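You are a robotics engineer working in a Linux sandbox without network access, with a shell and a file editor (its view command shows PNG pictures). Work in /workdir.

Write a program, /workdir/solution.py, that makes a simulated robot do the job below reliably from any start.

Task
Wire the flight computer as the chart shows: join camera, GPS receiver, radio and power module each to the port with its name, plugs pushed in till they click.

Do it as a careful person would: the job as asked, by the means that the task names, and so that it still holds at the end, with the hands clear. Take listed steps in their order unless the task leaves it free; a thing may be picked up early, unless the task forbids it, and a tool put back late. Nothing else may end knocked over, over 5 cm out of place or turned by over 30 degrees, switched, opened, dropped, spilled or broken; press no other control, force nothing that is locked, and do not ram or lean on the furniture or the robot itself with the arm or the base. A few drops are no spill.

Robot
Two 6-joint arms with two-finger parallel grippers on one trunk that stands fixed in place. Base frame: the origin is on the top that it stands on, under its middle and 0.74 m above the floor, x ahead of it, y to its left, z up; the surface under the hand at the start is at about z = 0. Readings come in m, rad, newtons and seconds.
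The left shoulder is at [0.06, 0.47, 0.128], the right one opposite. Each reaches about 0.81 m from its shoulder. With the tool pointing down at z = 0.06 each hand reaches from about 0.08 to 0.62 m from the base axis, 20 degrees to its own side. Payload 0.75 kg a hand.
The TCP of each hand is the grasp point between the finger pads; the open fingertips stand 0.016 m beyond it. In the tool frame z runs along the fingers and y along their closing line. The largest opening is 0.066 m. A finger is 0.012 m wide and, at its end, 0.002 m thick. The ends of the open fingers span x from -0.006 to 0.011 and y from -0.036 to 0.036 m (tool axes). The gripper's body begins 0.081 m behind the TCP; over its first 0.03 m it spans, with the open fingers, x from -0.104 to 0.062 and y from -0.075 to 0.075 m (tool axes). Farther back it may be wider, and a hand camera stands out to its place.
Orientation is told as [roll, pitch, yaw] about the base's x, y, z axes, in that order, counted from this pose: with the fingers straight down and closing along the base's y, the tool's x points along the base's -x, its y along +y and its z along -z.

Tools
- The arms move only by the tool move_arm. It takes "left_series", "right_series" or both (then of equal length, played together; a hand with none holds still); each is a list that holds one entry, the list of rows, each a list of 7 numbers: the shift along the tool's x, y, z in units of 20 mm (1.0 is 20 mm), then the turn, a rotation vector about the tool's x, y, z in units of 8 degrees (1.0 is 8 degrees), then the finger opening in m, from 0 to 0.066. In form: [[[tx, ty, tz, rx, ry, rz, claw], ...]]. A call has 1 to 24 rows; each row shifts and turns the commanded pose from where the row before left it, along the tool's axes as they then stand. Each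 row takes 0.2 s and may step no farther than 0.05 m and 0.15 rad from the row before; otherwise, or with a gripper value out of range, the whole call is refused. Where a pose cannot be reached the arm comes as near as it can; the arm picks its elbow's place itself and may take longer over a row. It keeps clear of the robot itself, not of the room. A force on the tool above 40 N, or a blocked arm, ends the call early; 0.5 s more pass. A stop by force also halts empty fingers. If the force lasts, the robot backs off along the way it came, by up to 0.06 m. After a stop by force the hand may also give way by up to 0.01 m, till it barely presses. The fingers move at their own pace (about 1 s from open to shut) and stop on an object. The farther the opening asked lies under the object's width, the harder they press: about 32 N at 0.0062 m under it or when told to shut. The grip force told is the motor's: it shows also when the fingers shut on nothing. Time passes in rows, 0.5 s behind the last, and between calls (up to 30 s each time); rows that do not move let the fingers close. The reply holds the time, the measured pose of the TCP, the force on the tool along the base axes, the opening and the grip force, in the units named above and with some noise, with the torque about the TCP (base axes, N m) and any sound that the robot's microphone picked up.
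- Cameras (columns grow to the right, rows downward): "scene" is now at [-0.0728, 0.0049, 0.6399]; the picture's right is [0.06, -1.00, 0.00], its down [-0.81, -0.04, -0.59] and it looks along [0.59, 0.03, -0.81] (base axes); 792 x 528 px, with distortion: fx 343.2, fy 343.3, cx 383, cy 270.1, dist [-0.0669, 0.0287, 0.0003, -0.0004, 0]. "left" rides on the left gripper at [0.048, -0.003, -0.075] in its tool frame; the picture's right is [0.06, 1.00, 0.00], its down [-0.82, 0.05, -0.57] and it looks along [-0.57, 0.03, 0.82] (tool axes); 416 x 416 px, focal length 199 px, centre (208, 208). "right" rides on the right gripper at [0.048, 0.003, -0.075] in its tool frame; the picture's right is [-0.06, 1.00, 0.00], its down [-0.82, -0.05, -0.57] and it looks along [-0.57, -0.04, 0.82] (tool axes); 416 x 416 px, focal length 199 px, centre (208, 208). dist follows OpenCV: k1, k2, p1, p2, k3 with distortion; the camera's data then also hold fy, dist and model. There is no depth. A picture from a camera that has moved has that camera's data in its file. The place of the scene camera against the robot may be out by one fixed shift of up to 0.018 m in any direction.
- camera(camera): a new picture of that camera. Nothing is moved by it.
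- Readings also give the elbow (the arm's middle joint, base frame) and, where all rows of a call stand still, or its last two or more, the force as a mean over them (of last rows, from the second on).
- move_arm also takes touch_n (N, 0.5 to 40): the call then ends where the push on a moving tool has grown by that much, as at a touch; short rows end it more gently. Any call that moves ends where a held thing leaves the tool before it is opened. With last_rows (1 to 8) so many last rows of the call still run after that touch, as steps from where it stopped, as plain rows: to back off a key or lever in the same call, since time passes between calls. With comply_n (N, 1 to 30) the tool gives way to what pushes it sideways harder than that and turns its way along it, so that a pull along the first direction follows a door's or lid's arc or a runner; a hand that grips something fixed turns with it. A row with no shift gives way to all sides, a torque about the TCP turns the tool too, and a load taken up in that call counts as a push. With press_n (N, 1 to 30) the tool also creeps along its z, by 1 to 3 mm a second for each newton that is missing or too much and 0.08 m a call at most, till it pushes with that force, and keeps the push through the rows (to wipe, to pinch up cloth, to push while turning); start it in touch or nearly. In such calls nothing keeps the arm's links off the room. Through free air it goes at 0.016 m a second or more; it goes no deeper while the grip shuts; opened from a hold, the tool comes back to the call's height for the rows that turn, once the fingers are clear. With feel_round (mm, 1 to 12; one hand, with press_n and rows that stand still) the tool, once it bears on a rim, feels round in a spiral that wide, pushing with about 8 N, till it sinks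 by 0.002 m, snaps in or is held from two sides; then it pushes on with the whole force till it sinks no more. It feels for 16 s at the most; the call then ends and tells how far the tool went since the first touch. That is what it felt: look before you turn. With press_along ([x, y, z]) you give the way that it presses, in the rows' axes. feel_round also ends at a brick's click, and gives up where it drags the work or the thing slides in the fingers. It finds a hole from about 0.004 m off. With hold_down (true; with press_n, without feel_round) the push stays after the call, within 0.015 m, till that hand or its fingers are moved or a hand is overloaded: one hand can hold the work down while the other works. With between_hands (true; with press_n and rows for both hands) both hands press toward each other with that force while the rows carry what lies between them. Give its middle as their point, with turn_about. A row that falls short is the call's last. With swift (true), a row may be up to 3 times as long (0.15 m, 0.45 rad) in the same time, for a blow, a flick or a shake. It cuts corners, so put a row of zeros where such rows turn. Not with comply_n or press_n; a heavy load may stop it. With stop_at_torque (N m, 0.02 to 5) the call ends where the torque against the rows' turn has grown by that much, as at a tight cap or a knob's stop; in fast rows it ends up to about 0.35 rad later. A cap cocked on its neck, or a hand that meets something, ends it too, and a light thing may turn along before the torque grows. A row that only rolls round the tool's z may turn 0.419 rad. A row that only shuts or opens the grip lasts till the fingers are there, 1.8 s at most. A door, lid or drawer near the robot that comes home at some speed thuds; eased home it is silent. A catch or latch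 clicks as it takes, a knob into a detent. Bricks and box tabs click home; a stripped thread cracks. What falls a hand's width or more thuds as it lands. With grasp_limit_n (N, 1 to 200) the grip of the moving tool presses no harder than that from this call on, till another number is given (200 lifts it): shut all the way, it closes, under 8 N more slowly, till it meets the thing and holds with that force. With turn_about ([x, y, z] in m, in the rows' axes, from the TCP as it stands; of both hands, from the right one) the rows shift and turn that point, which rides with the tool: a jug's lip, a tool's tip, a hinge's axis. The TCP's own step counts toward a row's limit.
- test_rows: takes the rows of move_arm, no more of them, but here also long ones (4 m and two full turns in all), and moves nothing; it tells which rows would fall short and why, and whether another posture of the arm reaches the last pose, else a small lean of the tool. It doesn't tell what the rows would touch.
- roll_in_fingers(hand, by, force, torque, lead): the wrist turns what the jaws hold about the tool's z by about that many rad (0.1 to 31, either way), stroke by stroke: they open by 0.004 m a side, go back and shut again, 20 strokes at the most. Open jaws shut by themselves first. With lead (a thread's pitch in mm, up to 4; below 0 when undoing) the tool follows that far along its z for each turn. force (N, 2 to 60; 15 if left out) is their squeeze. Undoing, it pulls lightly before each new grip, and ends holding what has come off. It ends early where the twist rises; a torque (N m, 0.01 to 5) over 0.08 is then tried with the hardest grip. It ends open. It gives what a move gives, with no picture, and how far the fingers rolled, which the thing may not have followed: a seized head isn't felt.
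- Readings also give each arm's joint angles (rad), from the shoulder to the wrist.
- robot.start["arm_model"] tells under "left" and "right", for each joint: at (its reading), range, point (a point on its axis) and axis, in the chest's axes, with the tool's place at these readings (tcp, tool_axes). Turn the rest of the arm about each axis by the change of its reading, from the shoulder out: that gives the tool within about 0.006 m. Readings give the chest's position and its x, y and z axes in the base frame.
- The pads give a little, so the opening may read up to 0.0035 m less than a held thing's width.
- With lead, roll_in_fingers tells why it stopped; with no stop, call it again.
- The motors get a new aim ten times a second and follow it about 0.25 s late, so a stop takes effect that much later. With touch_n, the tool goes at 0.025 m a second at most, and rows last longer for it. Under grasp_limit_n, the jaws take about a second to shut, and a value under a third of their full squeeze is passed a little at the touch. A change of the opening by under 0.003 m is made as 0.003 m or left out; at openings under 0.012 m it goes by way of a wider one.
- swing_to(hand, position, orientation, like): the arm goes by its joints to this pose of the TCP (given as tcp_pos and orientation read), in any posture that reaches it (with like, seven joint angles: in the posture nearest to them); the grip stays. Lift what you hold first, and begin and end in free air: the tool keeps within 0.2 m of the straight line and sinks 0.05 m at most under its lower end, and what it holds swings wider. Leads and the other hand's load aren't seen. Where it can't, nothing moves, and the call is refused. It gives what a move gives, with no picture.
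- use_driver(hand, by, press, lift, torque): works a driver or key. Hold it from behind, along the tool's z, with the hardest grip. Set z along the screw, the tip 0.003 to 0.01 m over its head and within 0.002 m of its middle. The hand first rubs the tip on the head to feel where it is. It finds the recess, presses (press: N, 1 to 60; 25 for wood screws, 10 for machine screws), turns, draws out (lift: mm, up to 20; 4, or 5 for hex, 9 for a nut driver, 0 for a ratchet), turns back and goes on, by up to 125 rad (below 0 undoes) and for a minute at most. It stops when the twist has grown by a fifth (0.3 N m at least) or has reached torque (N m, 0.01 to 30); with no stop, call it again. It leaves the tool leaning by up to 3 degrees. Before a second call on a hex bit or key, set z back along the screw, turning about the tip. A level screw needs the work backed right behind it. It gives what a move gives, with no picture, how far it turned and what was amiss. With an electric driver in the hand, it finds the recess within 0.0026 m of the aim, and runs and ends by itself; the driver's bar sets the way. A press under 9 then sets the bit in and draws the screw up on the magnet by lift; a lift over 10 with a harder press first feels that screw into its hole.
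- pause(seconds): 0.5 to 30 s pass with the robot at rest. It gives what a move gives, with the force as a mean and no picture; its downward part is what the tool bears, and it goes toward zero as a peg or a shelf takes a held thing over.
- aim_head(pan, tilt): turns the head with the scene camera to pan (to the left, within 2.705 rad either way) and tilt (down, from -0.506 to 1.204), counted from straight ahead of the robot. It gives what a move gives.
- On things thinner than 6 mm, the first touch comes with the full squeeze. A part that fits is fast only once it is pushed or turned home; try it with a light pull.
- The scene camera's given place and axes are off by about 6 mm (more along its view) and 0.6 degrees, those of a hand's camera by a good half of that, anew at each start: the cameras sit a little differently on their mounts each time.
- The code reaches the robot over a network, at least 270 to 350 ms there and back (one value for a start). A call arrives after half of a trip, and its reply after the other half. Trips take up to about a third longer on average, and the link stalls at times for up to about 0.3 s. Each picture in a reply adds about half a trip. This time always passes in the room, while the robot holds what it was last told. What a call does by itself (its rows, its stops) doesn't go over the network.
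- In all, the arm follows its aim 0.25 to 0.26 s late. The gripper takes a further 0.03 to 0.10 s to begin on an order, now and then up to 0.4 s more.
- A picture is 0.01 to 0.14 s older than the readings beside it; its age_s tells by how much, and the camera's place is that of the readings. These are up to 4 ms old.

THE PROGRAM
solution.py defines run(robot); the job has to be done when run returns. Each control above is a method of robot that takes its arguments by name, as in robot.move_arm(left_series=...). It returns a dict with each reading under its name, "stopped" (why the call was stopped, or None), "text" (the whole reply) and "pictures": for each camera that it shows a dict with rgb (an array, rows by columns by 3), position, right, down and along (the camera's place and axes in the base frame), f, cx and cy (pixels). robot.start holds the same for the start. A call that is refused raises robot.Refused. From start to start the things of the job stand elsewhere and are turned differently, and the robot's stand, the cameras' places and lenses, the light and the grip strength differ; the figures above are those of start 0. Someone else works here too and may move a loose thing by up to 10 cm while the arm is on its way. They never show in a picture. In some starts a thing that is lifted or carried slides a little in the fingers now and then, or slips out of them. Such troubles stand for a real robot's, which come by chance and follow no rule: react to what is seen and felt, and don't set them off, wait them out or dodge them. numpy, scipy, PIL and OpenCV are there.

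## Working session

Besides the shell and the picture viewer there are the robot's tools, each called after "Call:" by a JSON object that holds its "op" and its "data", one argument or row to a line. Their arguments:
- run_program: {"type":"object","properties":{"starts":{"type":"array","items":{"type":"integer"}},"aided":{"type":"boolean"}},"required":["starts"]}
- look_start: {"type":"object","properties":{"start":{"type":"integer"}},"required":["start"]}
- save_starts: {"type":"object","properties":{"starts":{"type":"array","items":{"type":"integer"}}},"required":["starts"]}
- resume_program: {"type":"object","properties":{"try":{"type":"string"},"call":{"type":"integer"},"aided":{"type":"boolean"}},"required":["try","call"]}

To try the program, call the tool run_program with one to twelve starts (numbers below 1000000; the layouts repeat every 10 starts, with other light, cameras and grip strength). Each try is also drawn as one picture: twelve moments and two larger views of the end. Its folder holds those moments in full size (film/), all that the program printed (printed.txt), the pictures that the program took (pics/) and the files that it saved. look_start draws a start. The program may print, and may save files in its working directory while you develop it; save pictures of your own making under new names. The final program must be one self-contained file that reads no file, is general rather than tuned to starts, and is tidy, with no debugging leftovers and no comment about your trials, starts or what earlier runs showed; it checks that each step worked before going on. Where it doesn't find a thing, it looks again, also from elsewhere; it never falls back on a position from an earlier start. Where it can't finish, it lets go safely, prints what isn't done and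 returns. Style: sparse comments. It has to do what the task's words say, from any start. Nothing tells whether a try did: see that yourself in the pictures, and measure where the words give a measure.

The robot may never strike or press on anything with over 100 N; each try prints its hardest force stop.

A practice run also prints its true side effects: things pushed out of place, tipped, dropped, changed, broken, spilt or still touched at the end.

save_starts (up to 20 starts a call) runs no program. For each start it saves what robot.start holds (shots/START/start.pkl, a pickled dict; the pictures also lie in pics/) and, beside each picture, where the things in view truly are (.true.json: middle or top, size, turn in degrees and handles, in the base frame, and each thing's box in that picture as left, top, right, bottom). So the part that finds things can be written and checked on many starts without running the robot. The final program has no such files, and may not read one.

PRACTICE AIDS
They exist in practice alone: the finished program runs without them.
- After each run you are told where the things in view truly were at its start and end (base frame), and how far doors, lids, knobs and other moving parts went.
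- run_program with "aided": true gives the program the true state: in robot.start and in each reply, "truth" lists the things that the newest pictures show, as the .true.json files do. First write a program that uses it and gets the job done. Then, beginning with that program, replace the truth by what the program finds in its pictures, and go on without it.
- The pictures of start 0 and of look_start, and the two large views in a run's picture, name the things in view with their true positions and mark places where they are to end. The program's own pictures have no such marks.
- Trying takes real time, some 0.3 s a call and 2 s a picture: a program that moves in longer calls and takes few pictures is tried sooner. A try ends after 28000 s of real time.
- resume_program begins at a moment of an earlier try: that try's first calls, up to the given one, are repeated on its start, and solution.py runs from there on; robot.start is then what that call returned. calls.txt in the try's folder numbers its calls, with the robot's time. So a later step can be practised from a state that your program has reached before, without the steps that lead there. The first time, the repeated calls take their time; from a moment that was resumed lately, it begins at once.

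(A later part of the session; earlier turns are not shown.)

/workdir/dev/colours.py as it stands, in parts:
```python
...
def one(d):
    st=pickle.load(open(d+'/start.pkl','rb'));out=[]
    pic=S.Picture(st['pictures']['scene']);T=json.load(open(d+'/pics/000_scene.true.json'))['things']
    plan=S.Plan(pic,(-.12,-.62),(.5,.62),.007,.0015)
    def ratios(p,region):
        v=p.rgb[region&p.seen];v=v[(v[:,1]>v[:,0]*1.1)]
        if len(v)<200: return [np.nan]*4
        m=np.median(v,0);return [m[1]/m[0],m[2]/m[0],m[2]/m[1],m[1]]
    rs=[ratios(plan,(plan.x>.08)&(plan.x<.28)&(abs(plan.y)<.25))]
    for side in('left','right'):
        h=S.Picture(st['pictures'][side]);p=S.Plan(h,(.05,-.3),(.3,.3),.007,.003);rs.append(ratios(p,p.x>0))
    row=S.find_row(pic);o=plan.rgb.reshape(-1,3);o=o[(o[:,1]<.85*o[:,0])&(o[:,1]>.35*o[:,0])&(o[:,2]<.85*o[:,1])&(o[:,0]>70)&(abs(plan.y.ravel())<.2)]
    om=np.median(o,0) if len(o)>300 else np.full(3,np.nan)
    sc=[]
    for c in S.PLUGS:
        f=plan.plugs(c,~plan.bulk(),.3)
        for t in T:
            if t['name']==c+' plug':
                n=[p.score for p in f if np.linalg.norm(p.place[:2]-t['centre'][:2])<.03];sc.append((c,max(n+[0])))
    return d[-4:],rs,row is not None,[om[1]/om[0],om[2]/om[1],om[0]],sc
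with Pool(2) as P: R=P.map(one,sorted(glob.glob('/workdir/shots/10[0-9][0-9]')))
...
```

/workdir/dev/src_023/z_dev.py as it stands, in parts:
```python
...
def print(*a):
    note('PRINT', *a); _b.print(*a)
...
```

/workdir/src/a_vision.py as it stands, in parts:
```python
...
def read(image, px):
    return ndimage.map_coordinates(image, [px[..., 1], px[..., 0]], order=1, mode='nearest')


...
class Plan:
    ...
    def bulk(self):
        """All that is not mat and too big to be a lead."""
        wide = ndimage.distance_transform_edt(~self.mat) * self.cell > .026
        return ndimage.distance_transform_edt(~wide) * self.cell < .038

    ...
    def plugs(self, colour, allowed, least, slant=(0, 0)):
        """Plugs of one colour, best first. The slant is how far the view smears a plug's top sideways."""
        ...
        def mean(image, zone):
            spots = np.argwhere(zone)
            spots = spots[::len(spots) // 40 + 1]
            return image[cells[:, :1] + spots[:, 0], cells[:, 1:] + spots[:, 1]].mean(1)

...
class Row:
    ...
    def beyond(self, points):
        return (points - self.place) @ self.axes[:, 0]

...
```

View /workdir/v/a.png

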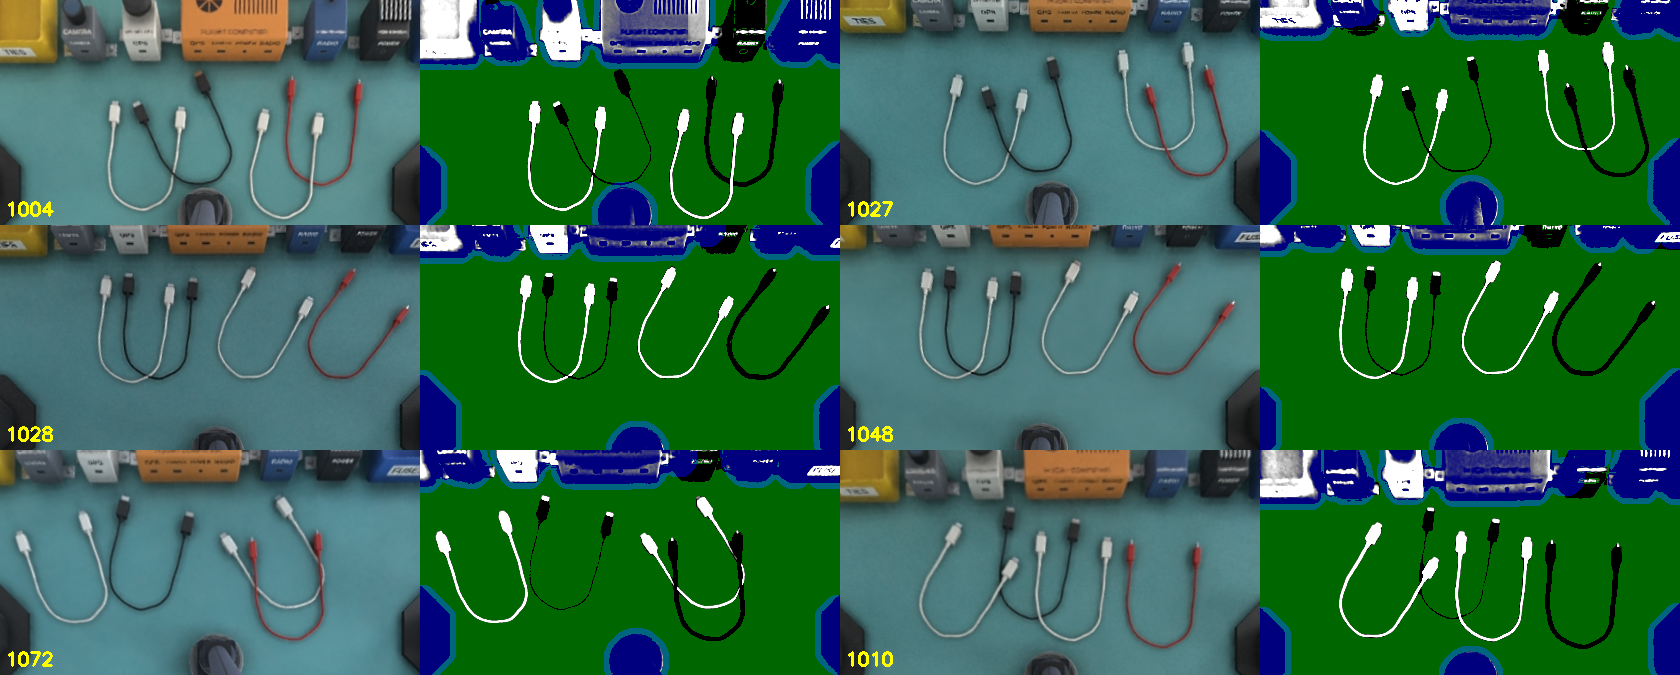

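```bash
cd /workdir && python3 - <<'E'
s=open('dev/colours.py').read()
s=s.replace("f=plan.plugs(c,~plan.bulk(),.3)","f=plan.plugs(c,~plan.bulk()&(row.beyond(plan.points)<-.008)&(plan.x>-.05)&(abs(plan.y)<.52),.3)")
s=s.replace("<.03];sc.append((c,max(n+[0])))","<.045];sc.append((c,max(n+[0])));out.append(min([p.place[:2]-t['centre'][:2] for p in f],key=np.linalg.norm))")
s=s.replace("[om[1]/om[0],om[2]/om[1],om[0]],sc","[om[1]/om[0],om[2]/om[1],om[0]],sc,np.array(out)")
s+="\nprint(sorted([(round(float(np.linalg.norm(r[5],axis=1).max()*1000)),r[0],round(float(np.linalg.norm(r[5]-r[5].mean(0),axis=1).max()*1000))) for r in R])[-8:])\n"
open('dev/colours.py','w').write(s)
E
python3 dev/colours.py | tail -6
```

```text
black 160 [0.84 0.86 0.88 0.9  0.96]
white 320 [0.94 0.99 1.04 1.06 1.11]
red 160 [0.91 0.94 0.96 0.98 1.04]
[]
no row []
[(24, '1059', 21), (24, '1069', 20), (27, '1016', 7), (28, '1039', 4), (29, '1044', 5), (30, '1034', 32), (31, '1027', 36), (33, '1072', 31)]
```

```bash
cd /workdir && cat >> dev/colours.py <<'E'
for k,name in enumerate(['g/r','b/r','b/g','g']):
    for cam in range(3):
        v=sorted((round(float(r[1][cam][k]),2),r[0]) for r in R if np.isfinite(r[1][cam][k]));print(name,cam,v[0],v[-1],end=' | ')
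    print()
v=sorted((round(float(np.median(r[5][:,0])*1000)),r[0]) for r in R);print(v[:3],v[-4:])
v=sorted((round(float(np.median(r[5][:,1])*1000)),r[0]) for r in R);print(v[:3],v[-3:])
E
python3 dev/colours.py | tail -6; grep -h " row " runs/02[345]*/trace.txt | awk '{print $(NF-2),$(NF-1)}' | tr -d '[' | sort -n | sed -n '1p;$p'
```

```text
g/r 0 (1.47, '1013') (1.77, '1005') | g/r 1 (1.36, '1001') (1.74, '1057') | g/r 2 (1.41, '1064') (1.69, '1076') | 
b/r 0 (1.39, '1046') (1.9, '1005') | b/r 1 (1.26, '1001') (1.82, '1057') | b/r 2 (1.36, '1064') (1.79, '1076') | 
b/g 0 (0.93, '1046') (1.08, '1005') | b/g 1 (0.91, '1075') (1.05, '1059') | b/g 2 (0.95, '1020') (1.07, '1034') | 
g 0 (97.23, '1078') (168.88, '1041') | g 1 (105.48, '1011') (169.86, '1008') | g 2 (74.98, '1074') (174.81, '1010') | 
[(-19, '1016'), (-16, '1052'), (-14, '1001')] [(20, '1018'), (20, '1059'), (28, '1027'), (28, '1072')]
[(-22, '1039'), (-17, '1034'), (-16, '1028')] [(18, '1038'), (18, '1068'), (22, '1044')]
-23.7 15.5
20.5 -2.6
```

```bash
cd /workdir && ls && wc -l src/* && cat src/c_job.py
```

```text
__pycache__
build.sh
dev
final.sh
odd.sh
pics
runs
shots
solution.py
src
start0
tr.sh
v
  495 src/a_vision.py
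  476 src/b_arm.py
  356 src/c_job.py
   43 src/z_dev.py
 1370 total


PORTS = [port for link in LINKS for port in link]
PARTNER = {a: b for link in LINKS for a, b in (link, link[::-1])}
# Corners of the gripper's body and of its camera, in tool axes.
HULL = np.array([*product((-.104, -.02, .062), (-.075, 0, .075), (-.081, -.11)),
                 *product((.04, .075), (-.025, .025), (-.06, -.1))])
ALONG = (np.arange(60) + .5) / 60  # points of a cord, as shares of its length
Curve = namedtuple('Curve', 'strain turning line')
Step = namedtuple('Step', 'cost doubt end plug port hand spin tilt direct order plan')


def cord_curve(a, b, turning):
    """The least bent cord between two plugs that turns about so far in all."""
    waves = np.sin(np.pi * np.outer(ALONG, (1, 2, 3)))
    turning += wrap(b.yaw - a.yaw - np.pi - turning)

    def yaws(shape):
        return a.yaw + np.pi + turning * ALONG + waves @ shape

    def line(shape):
        return tail_of(a)[:2] + np.cumsum([np.cos(yaws(shape)), np.sin(yaws(shape))], 1).T * CORD / len(ALONG)

    fit = least_squares(lambda shape: np.r_[100 * (line(shape)[-1] - tail_of(b)[:2]), np.diff(yaws(shape))],
                        np.zeros(3), method='lm')
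    return Curve(fit.cost, turning, line(fit.x))


def resting_curve(a, b):
    return min((cord_curve(a, b, turning) for turning in (np.pi, -np.pi)), key=lambda curve: curve.strain)


class Order:
    """Rates the orders of work. A plug lifted from under a cord may pull that cord out of its port.

    Ends 2n and 2n + 1 belong to lead n; each is a loose plug, a port with a plug in it, or unknown.
    A state tells for each end which port it is in."""

    def __init__(self, ends, row):
        self.ends, self.row = ends, row
        self.now = tuple(end if isinstance(end, Port) else None for end in ends)
        self.unmatched = {port.colour for i, port in enumerate(self.now) if port and not ends[i ^ 1]}
        self.curve, self.room, self.fit, self.rest = map(cache, (self.curve, self.room, self.fit, self.rest))

    def sure(self, i):
        return bool(self.ends[i ^ 1]) or self.ends[i].colour not in self.unmatched

    def pair(self, items, lead):
        return items[2 * lead:2 * lead + 2]

    def loose(self, state):
        return [i for i, end in enumerate(self.ends) if end and not state[i]]

    def curve(self, lead, ports):
        plugs = [self.row.seated(port) if port else end for port, end in zip(ports, self.pair(self.ends, lead))]
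        now = self.pair(self.now, lead)
        return resting_curve(*plugs) if ports == now else cord_curve(*plugs, self.curve(lead, now).turning)

    def hanging(self, state):
        return [lead for lead in range(len(state) // 2) if any(self.pair(state, lead))]

    def gaps(self, i, lead, ports):
        """How far a loose plug lies from each point of a lead's cord, its own tail aside."""
        if not all(self.pair(self.ends, lead)):
            return np.ones(len(ALONG))
        spine = self.ends[i].place[:2] + np.outer((-.01, .005, .02), heading(self.ends[i].yaw)[:2])
        gaps = np.linalg.norm(self.curve(lead, ports).line[:, None] - spine, axis=2).min(1)
        return gaps + (i // 2 == lead) * (abs(ALONG - i % 2) < .37)

    def room(self, i, lead, ports):
        """The least gap. Near a port it counts for less, as the cord hangs where the fingers are thicker."""
        raised = sum(.014 * ramp(abs(ALONG - k), .33, .13) for k in (0, 1) if ports[k])
        return (self.gaps(i, lead, ports) - raised).min()

    def plugs_near(self, lead, state):
        return {i: self.room(i, lead, self.pair(state, lead)) for i in self.loose(state) if i // 2 != lead}

    def burden(self, lead, state):
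        return sum(.5 * ramp(room, .035, .02) for room in self.plugs_near(lead, state).values())

    def fit(self, i, port):
        """The cost of beginning a lead at a port: long ways, a twist, or dragging its other end."""
        plug, mate = self.ends[i], self.ends[i ^ 1]
        near, far = self.row.seated(port), self.row.seated(PARTNER[port])
        if not mate:
            return 2 + np.linalg.norm(plug.place - near.place)
        straight, crossed = (np.sum(np.square([plug.place - a.place, mate.place - b.place]))
                             for a, b in ((near, far), (far, near)))
        drag = max(np.linalg.norm(tail_of(mate) - tail_of(near)) - .24, 0)
        return 2 * straight + 1.5 * (straight > crossed) + 4 * drag

    def moves(self, state):
        for i in self.loose(state):
            covered = sum(ramp(self.room(i, lead, self.pair(state, lead)), .035, .01) * (1 if lead == i // 2 else .15)
                          for lead in self.hanging(state))
            if state[i ^ 1]:
                costs = {PARTNER[state[i ^ 1]]: 0}
            else:
                costs = {port: self.fit(i, port) for port in PORTS if port.colour == self.ends[i].colour
                         and port not in state and (PARTNER[port] not in state or not self.sure(i))}
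            for port, cost in costs.items():
                after = (*state[:i], port, *state[i + 1:])
                yield cost + covered + self.burden(i // 2, after), i, port, after

    def rest(self, state):
        return min((cost + self.rest(after) for cost, _, _, after in self.moves(state)), default=0)

    def cords_over(self, i, margin=.012):
        """The ports of the other cords that lie over a loose plug, and how far along them it is."""
        near = {self.pair(self.now, lead): self.gaps(i, lead, self.pair(self.now, lead))
                for lead in self.hanging(self.now) if lead != i // 2}
        return [(ports, ALONG[gaps.argmin()]) for ports, gaps in near.items() if gaps.min() < margin]

    def tethers(self, i):
        """The tails of seated plugs that a loose plug may pull on, each with the length of cord between."""
        found = [(self.now[i ^ 1], CORD - .08)]
        for ports, share in self.cords_over(i, .02):
            found += zip(ports, (CORD * share, CORD * (1 - share)))
        return [(tail_of(self.row.seated(port)), length) for port, length in found if port]

    def outlook(self, i, plug):
        """The cost of all that is left if an end is laid down elsewhere."""
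        other, lead = Order([*self.ends[:i], plug, *self.ends[i + 1:]], self.row), i // 2
        ports = self.pair(self.now, lead)
        twisted = bool(self.ends[i ^ 1]) and abs(other.curve(lead, ports).turning - self.curve(lead, ports).turning) > 3
        return other.rest(other.now) + other.burden(lead, other.now) + 1.5 * twisted


class Job:
    def __init__(self, robot):
        self.robot = robot
        self.hands = [Hand(robot, 'left'), Hand(robot, 'right')]
        self.plugged, self.setbacks = set(), []
        self.row, self.shift = None, np.zeros(3)

    def scene(self, pan=0, tilt=1.05):
        self.robot.aim_head(pan=pan, tilt=tilt)
        pic = Picture(self.robot.camera(camera='scene')['pictures']['scene'])
        pic.place += self.shift
        return pic

    def prepare(self):
        for hand in sorted(self.hands, key=lambda h: -h.outward * h.place[1]):
            hand.go(np.array([.22, hand.outward * .33, .22]), hand_axes(0, 0))
            hand.calibrate()
            hand.park()
        for pan, tilt in (0, 1.05), (0, .85), (.35, .95), (-.35, .95):
            self.row = find_row(self.scene(pan, tilt))
            if self.row:
                break
        else:
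            raise Trouble('the flight computer was not found')
        # The hands' view of the computer tells how far the head camera's is off.
        shifts = []
        for hand, port in zip(self.hands, (LINKS[1][1], LINKS[2][1])):
            hand.row = self.row
            if self.can_plug(hand, port, TILT):
                if attempt(hand.locate, port):
                    shifts.append(level(hand.sites[port][0] - self.row.site(port), 0))
                hand.park()
        if shifts:
            self.shift = np.mean(shifts, 0)
            self.row.place += self.shift
        note('row', self.row.place * 1000, self.shift * 1000)

    def views(self, pic):
        yield pic
        for pan in .4, -.4:
            yield self.scene(pan, 1.15)
        for hand in self.hands:
            there = attempt(hand.go, np.array([self.row.place[0] - .15, hand.outward * .18, .2]), hand_axes(0, -.3))
            pic = hand.look()
            hand.park()
            if there:
                yield pic

    def setbacks_at(self, plug):
        return [step for step in self.setbacks if np.linalg.norm(step.plug.place - plug.place) < .02]

    def loose_plugs(self, pic, plan, colour):
        allowed = plan.free.copy()
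        barred = [pic.drop(self.row.site(port) - self.row.axes[:, 0] * .022, plan.z) for port in self.plugged]
        barred += [step.plug.place for step in self.setbacks
                   if len(self.setbacks_at(step.plug)) > (5 if step.plug.score > PLAIN else 1)]
        for place in barred:
            allowed &= np.hypot(plan.x - place[0], plan.y - place[1]) > .022
        count = sum(port.colour == colour and port not in self.plugged for port in PORTS)
        return plan.plugs(colour, allowed, .45)[:count] if count else []

    def leads(self, pic, plan, colour):
        """Pairs the ends of one colour, loose or plugged in, by following the cords."""
        plugs = self.loose_plugs(pic, plan, colour)
        note('loose', colour, [round(float(p.score), 2) for p in plugs])
        done = [link for link in LINKS if link[0].colour == colour and self.plugged.issuperset(link)]
        links = [link for link in LINKS if link[0].colour == colour and link not in done]
        begun = [port for link in links for port in link if port in self.plugged]
        ends = [*plugs, *begun]
        pairs = [(0, 1)] if len(links) == 1 and len(ends) == 2 else []
        if len(links) > 1 and len(ends) > 1:
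            tails = [(pic.drop(tail_of(plug), plan.z), plug.yaw) for plug in [*plugs, *map(self.row.seated, begun)]]
            ridge = np.maximum(ramp(plan.maps[colour], .1, .7), .5 * ~plan.free)
            cost = np.array([trace_cord(plan, ridge, tail, tails) for tail in tails])
            cost = np.pad(np.minimum(cost, cost.T), (0, 4 - len(ends)), constant_values=12)
            note('trace', cost[np.triu_indices(4, 1)])
            ways = [((0, 1), (2, 3)), ((0, 2), (1, 3)), ((0, 3), (1, 2))]
            ranked = sorted((sum(min(cost[pair], 25) for pair in way), way) for way in ways
                            if not any(len(plugs) <= a and b < len(ends) for a, b in way))
            if ranked[0][0] + 5 < ranked[1][0]:
                pairs = [(a, b) for a, b in ranked[0][1] if b < len(ends)]
        lone = [(end, None) for i, end in enumerate(ends) if not any(i in pair for pair in pairs)]
        return done + [(ends[a], ends[b]) for a, b in pairs] + lone

    def clear(self, place, axes):
        """Whether the gripper keeps off the devices, the mast and the mat at a pose."""
        body, fingers = (place + points @ axes.T for points in (HULL, np.concatenate(finger_corners(.036))))
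        floor = np.select([self.row.beyond(body) > .012, self.row.beyond(body) > -.012], [.122, .07], .025)
        return ((body[:, 2] > floor).all() and (np.hypot(*body[:, :2].T) > .055).all()
                and (self.row.beyond(fingers) < 0).all())

    def can_pick(self, hand, place, yaw, tilt):
        axes = hand_axes(yaw, tilt)
        return (self.clear(level(place, .018), axes)
                and all(hand.room(level(place, z), axes) > .04 for z in (.015, TRAVEL)))

    def can_plug(self, hand, port, tilt):
        return all(hand.room(self.row.site(port) + self.row.axes @ way, self.row.axes @ hand_axes(0, tilt)) > .04
                   for way in ((0, 0, .012), (-.075, 0, .055)))

    def choose(self, pic):
        """The best next step that a picture shows. A step that is not direct only lays the plug elsewhere."""
        plan = Plan(pic, (-.12, -.62), (self.row.place[0] + .08, .62), .007, .0015)
        plan.free = (self.row.beyond(plan.points) < -.008) & (plan.x > -.05) & (abs(plan.y) < .52) & ~plan.bulk()
        order = Order([end for colour in PLUGS for lead in self.leads(pic, plan, colour) for end in lead], self.row)
        unseen = len(PORTS) - len(self.plugged) - sum(order.ends[i].score > PLAIN for i in order.loose(order.now))
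        steps, afters = [], {}
        for cost, i, port, afters[i, port] in order.moves(order.now):
            plug, tries = order.ends[i], self.setbacks_at(order.ends[i])
            doubt = unseen + 2 * (not order.sure(i)) + 10 * max(PLAIN - plug.score, 0)
            cost += order.rest(afters[i, port]) + plan.crowding(plug) + .2 * len(tries)
            free = order.sure(i) and (len(tries) > 1 or not order.cords_over(i))
            for hand, spin, tilt in product(self.hands, (0, np.pi), (TILT, .2, 0, -.25)):
                if self.can_pick(hand, plug.place, plug.yaw + spin, tilt):
                    direct = free and spin == 0 and tilt > .1 and self.can_plug(hand, port, tilt)
                    lever = abs(hand.pivots[1, 1] - (self.row.site(port) if direct else plug.place)[1])
                    repeats = sum((s.hand, s.spin, s.tilt) == (hand, spin, tilt) for s in tries)
                    repeats += direct * .5 * sum(s.direct and (s.hand, s.port) == (hand, port) for s in self.setbacks)
                    effort = .3 * (lever + repeats + TILT - tilt) + .4 * (not direct) + .1 * spin
                    steps.append(Step(cost + effort, doubt, i, plug, port, hand, spin, tilt, direct, order, plan))
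        steps.sort(key=lambda step: step.cost + 3 * step.doubt)
        note('costs', 'x:%.2f' % min([s.cost for s in steps] + [99]), unseen)
        if steps and steps[0].direct:
            # A plug that the cord would come to lie on or close by is moved aside first.
            rooms = order.plugs_near(steps[0].end // 2, afters[steps[0].end, steps[0].port])
            for step in steps:
                moved = sum(s.plug.colour == step.plug.colour and not s.direct for s in self.setbacks)
                if rooms.get(step.end, 1) < .02 and step.plug.score > PLAIN and moved < 3:
                    return step._replace(direct=False)
        return steps[0] if steps else None

    def next_step(self, pic):
        steps = []
        for step in filter(None, map(self.choose, self.views(pic))):
            steps.append(step)
            if not step.doubt:
                break
        return min(steps, key=lambda step: step.doubt, default=None)

    def resting_place(self, step):
        """A bare spot within the cords' reach, best one from where a hand can take the plug straight to its port."""
        plan, order, hand = step.plan, step.order, step.hand
        spots = np.array(list(product(np.arange(.12, self.row.place[0] - .055, .015), np.arange(-.4, .4, .015), [0])))

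        def distance(place):
            return np.linalg.norm(spots[:, :2] - place[:2], axis=1)

        cost = 2 * plan.at(cv2.blur(np.float32(~(plan.mat & plan.free)), (47, 35)), spots)
        cost += .5 * distance(self.row.site(step.port)) + distance(hand.place)
        for link in LINKS:
            if step.port not in link:
                nearest = np.min([distance(point) for point in resting_curve(*map(self.row.seated, link)).line], 0)
                cost += ramp(nearest, .055, .025) * (1 if self.plugged.intersection(link) else .3)
        for tail, length in order.tethers(step.end):
            cost += 30 * np.maximum(distance(tail) - length + .03, 0)
        takers, options = [h for h in self.hands if self.can_plug(h, step.port, TILT)], []
        for i, yaw in product(np.argsort(cost)[:(cost < cost.min() + 1.2).sum()], (0, .5, -.5)):
            spot = level(spots[i], step.plug.place[2])
            if (len(options) < 14 and all(np.linalg.norm(spot - other) > .028 for _, other, _ in options)
                    and self.can_pick(hand, spot, yaw + step.spin, step.tilt)):
                handy = any(all(self.can_pick(h, spot + Y * y, yaw, TILT) for y in (-.025, .025)) for h in takers)
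                outlook = order.outlook(step.end, step.plug._replace(place=spot, yaw=yaw))
                options.append((cost[i] + outlook + 1.5 * (not handy), spot, yaw))
        return min(options, key=lambda option: option[0], default=(0, step.plug.place, step.plug.yaw))[1:]

    def connect(self, step):
        hand, port = step.hand, step.port
        note('connect', step.plug.colour, step.plug.place * 1000, np.degrees(step.plug.yaw), port[:2], hand.side, step.spin, step.tilt, step.direct)
        if step.direct and port not in hand.sites:
            hand.locate(port)
        hand.pick(step.plug, step.spin, step.tilt)
        if step.direct:
            hand.insert(port)

    def withdraw(self, step):
        """Lets go of a plug that is home, lays down one that is not, and takes the hand away."""
        hand = step.hand
        if hand.clicked():
            self.plugged.add(step.port)
            attempt(hand.leave)
        else:
            self.setbacks.append(step)
            if hand.holds():
                height = .04 if not step.direct and step.order.cords_over(step.end) else CARRY
                place, yaw = self.resting_place(step)
                note('lay', place * 1000)
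                attempt(hand.bring, place, yaw, height)
            if hand.holds():
                attempt(hand.lower)
            hand.let_go()
        hand.park()

    def emptied(self, ports, bare, before, now):
        """Those of the ports that look more like when they were bare than like before."""
        def patch(pic, port):
            half_width, half_height = PLUGS[port.colour][:2]
            top = list(product(np.linspace(-BODY, 0, 17), np.linspace(-half_width, half_width, 9), [half_height]))
            px = pic.project(self.row.site(port) + top @ self.row.axes.T)
            return np.array([read(channel, px) for channel in np.moveaxis(pic.rgb, 2, 0)])

        def change(pic, port):
            return abs(patch(pic, port) - patch(now, port)).mean()

        note('changes', [(p[:2], round(change(bare, p)), round(change(before, p))) for p in ports])
        return {port for port in ports if change(bare, port) < change(before, port)}

    def work(self):
        self.prepare()
        bare = pic = self.scene()
        for _ in range(36):
            step = len(self.plugged) < len(PORTS) and self.next_step(pic)
            if not step:
                return
            earlier, step.hand.heard = set(self.plugged), ''
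            attempt(self.connect, step)
            self.withdraw(step)
            before, pic = pic, self.scene()
            if 'pop' in step.hand.heard:
                emptied = self.emptied(earlier, bare, before, pic)
                self.plugged -= emptied if emptied or step.hand.clicked() else {step.port}


def run(robot):
    job = Job(robot)
    attempt(job.work)
    for port in PORTS:
        if port not in job.plugged:
            print(f'Not done: the {port.name} port of the {port.device}.')
```

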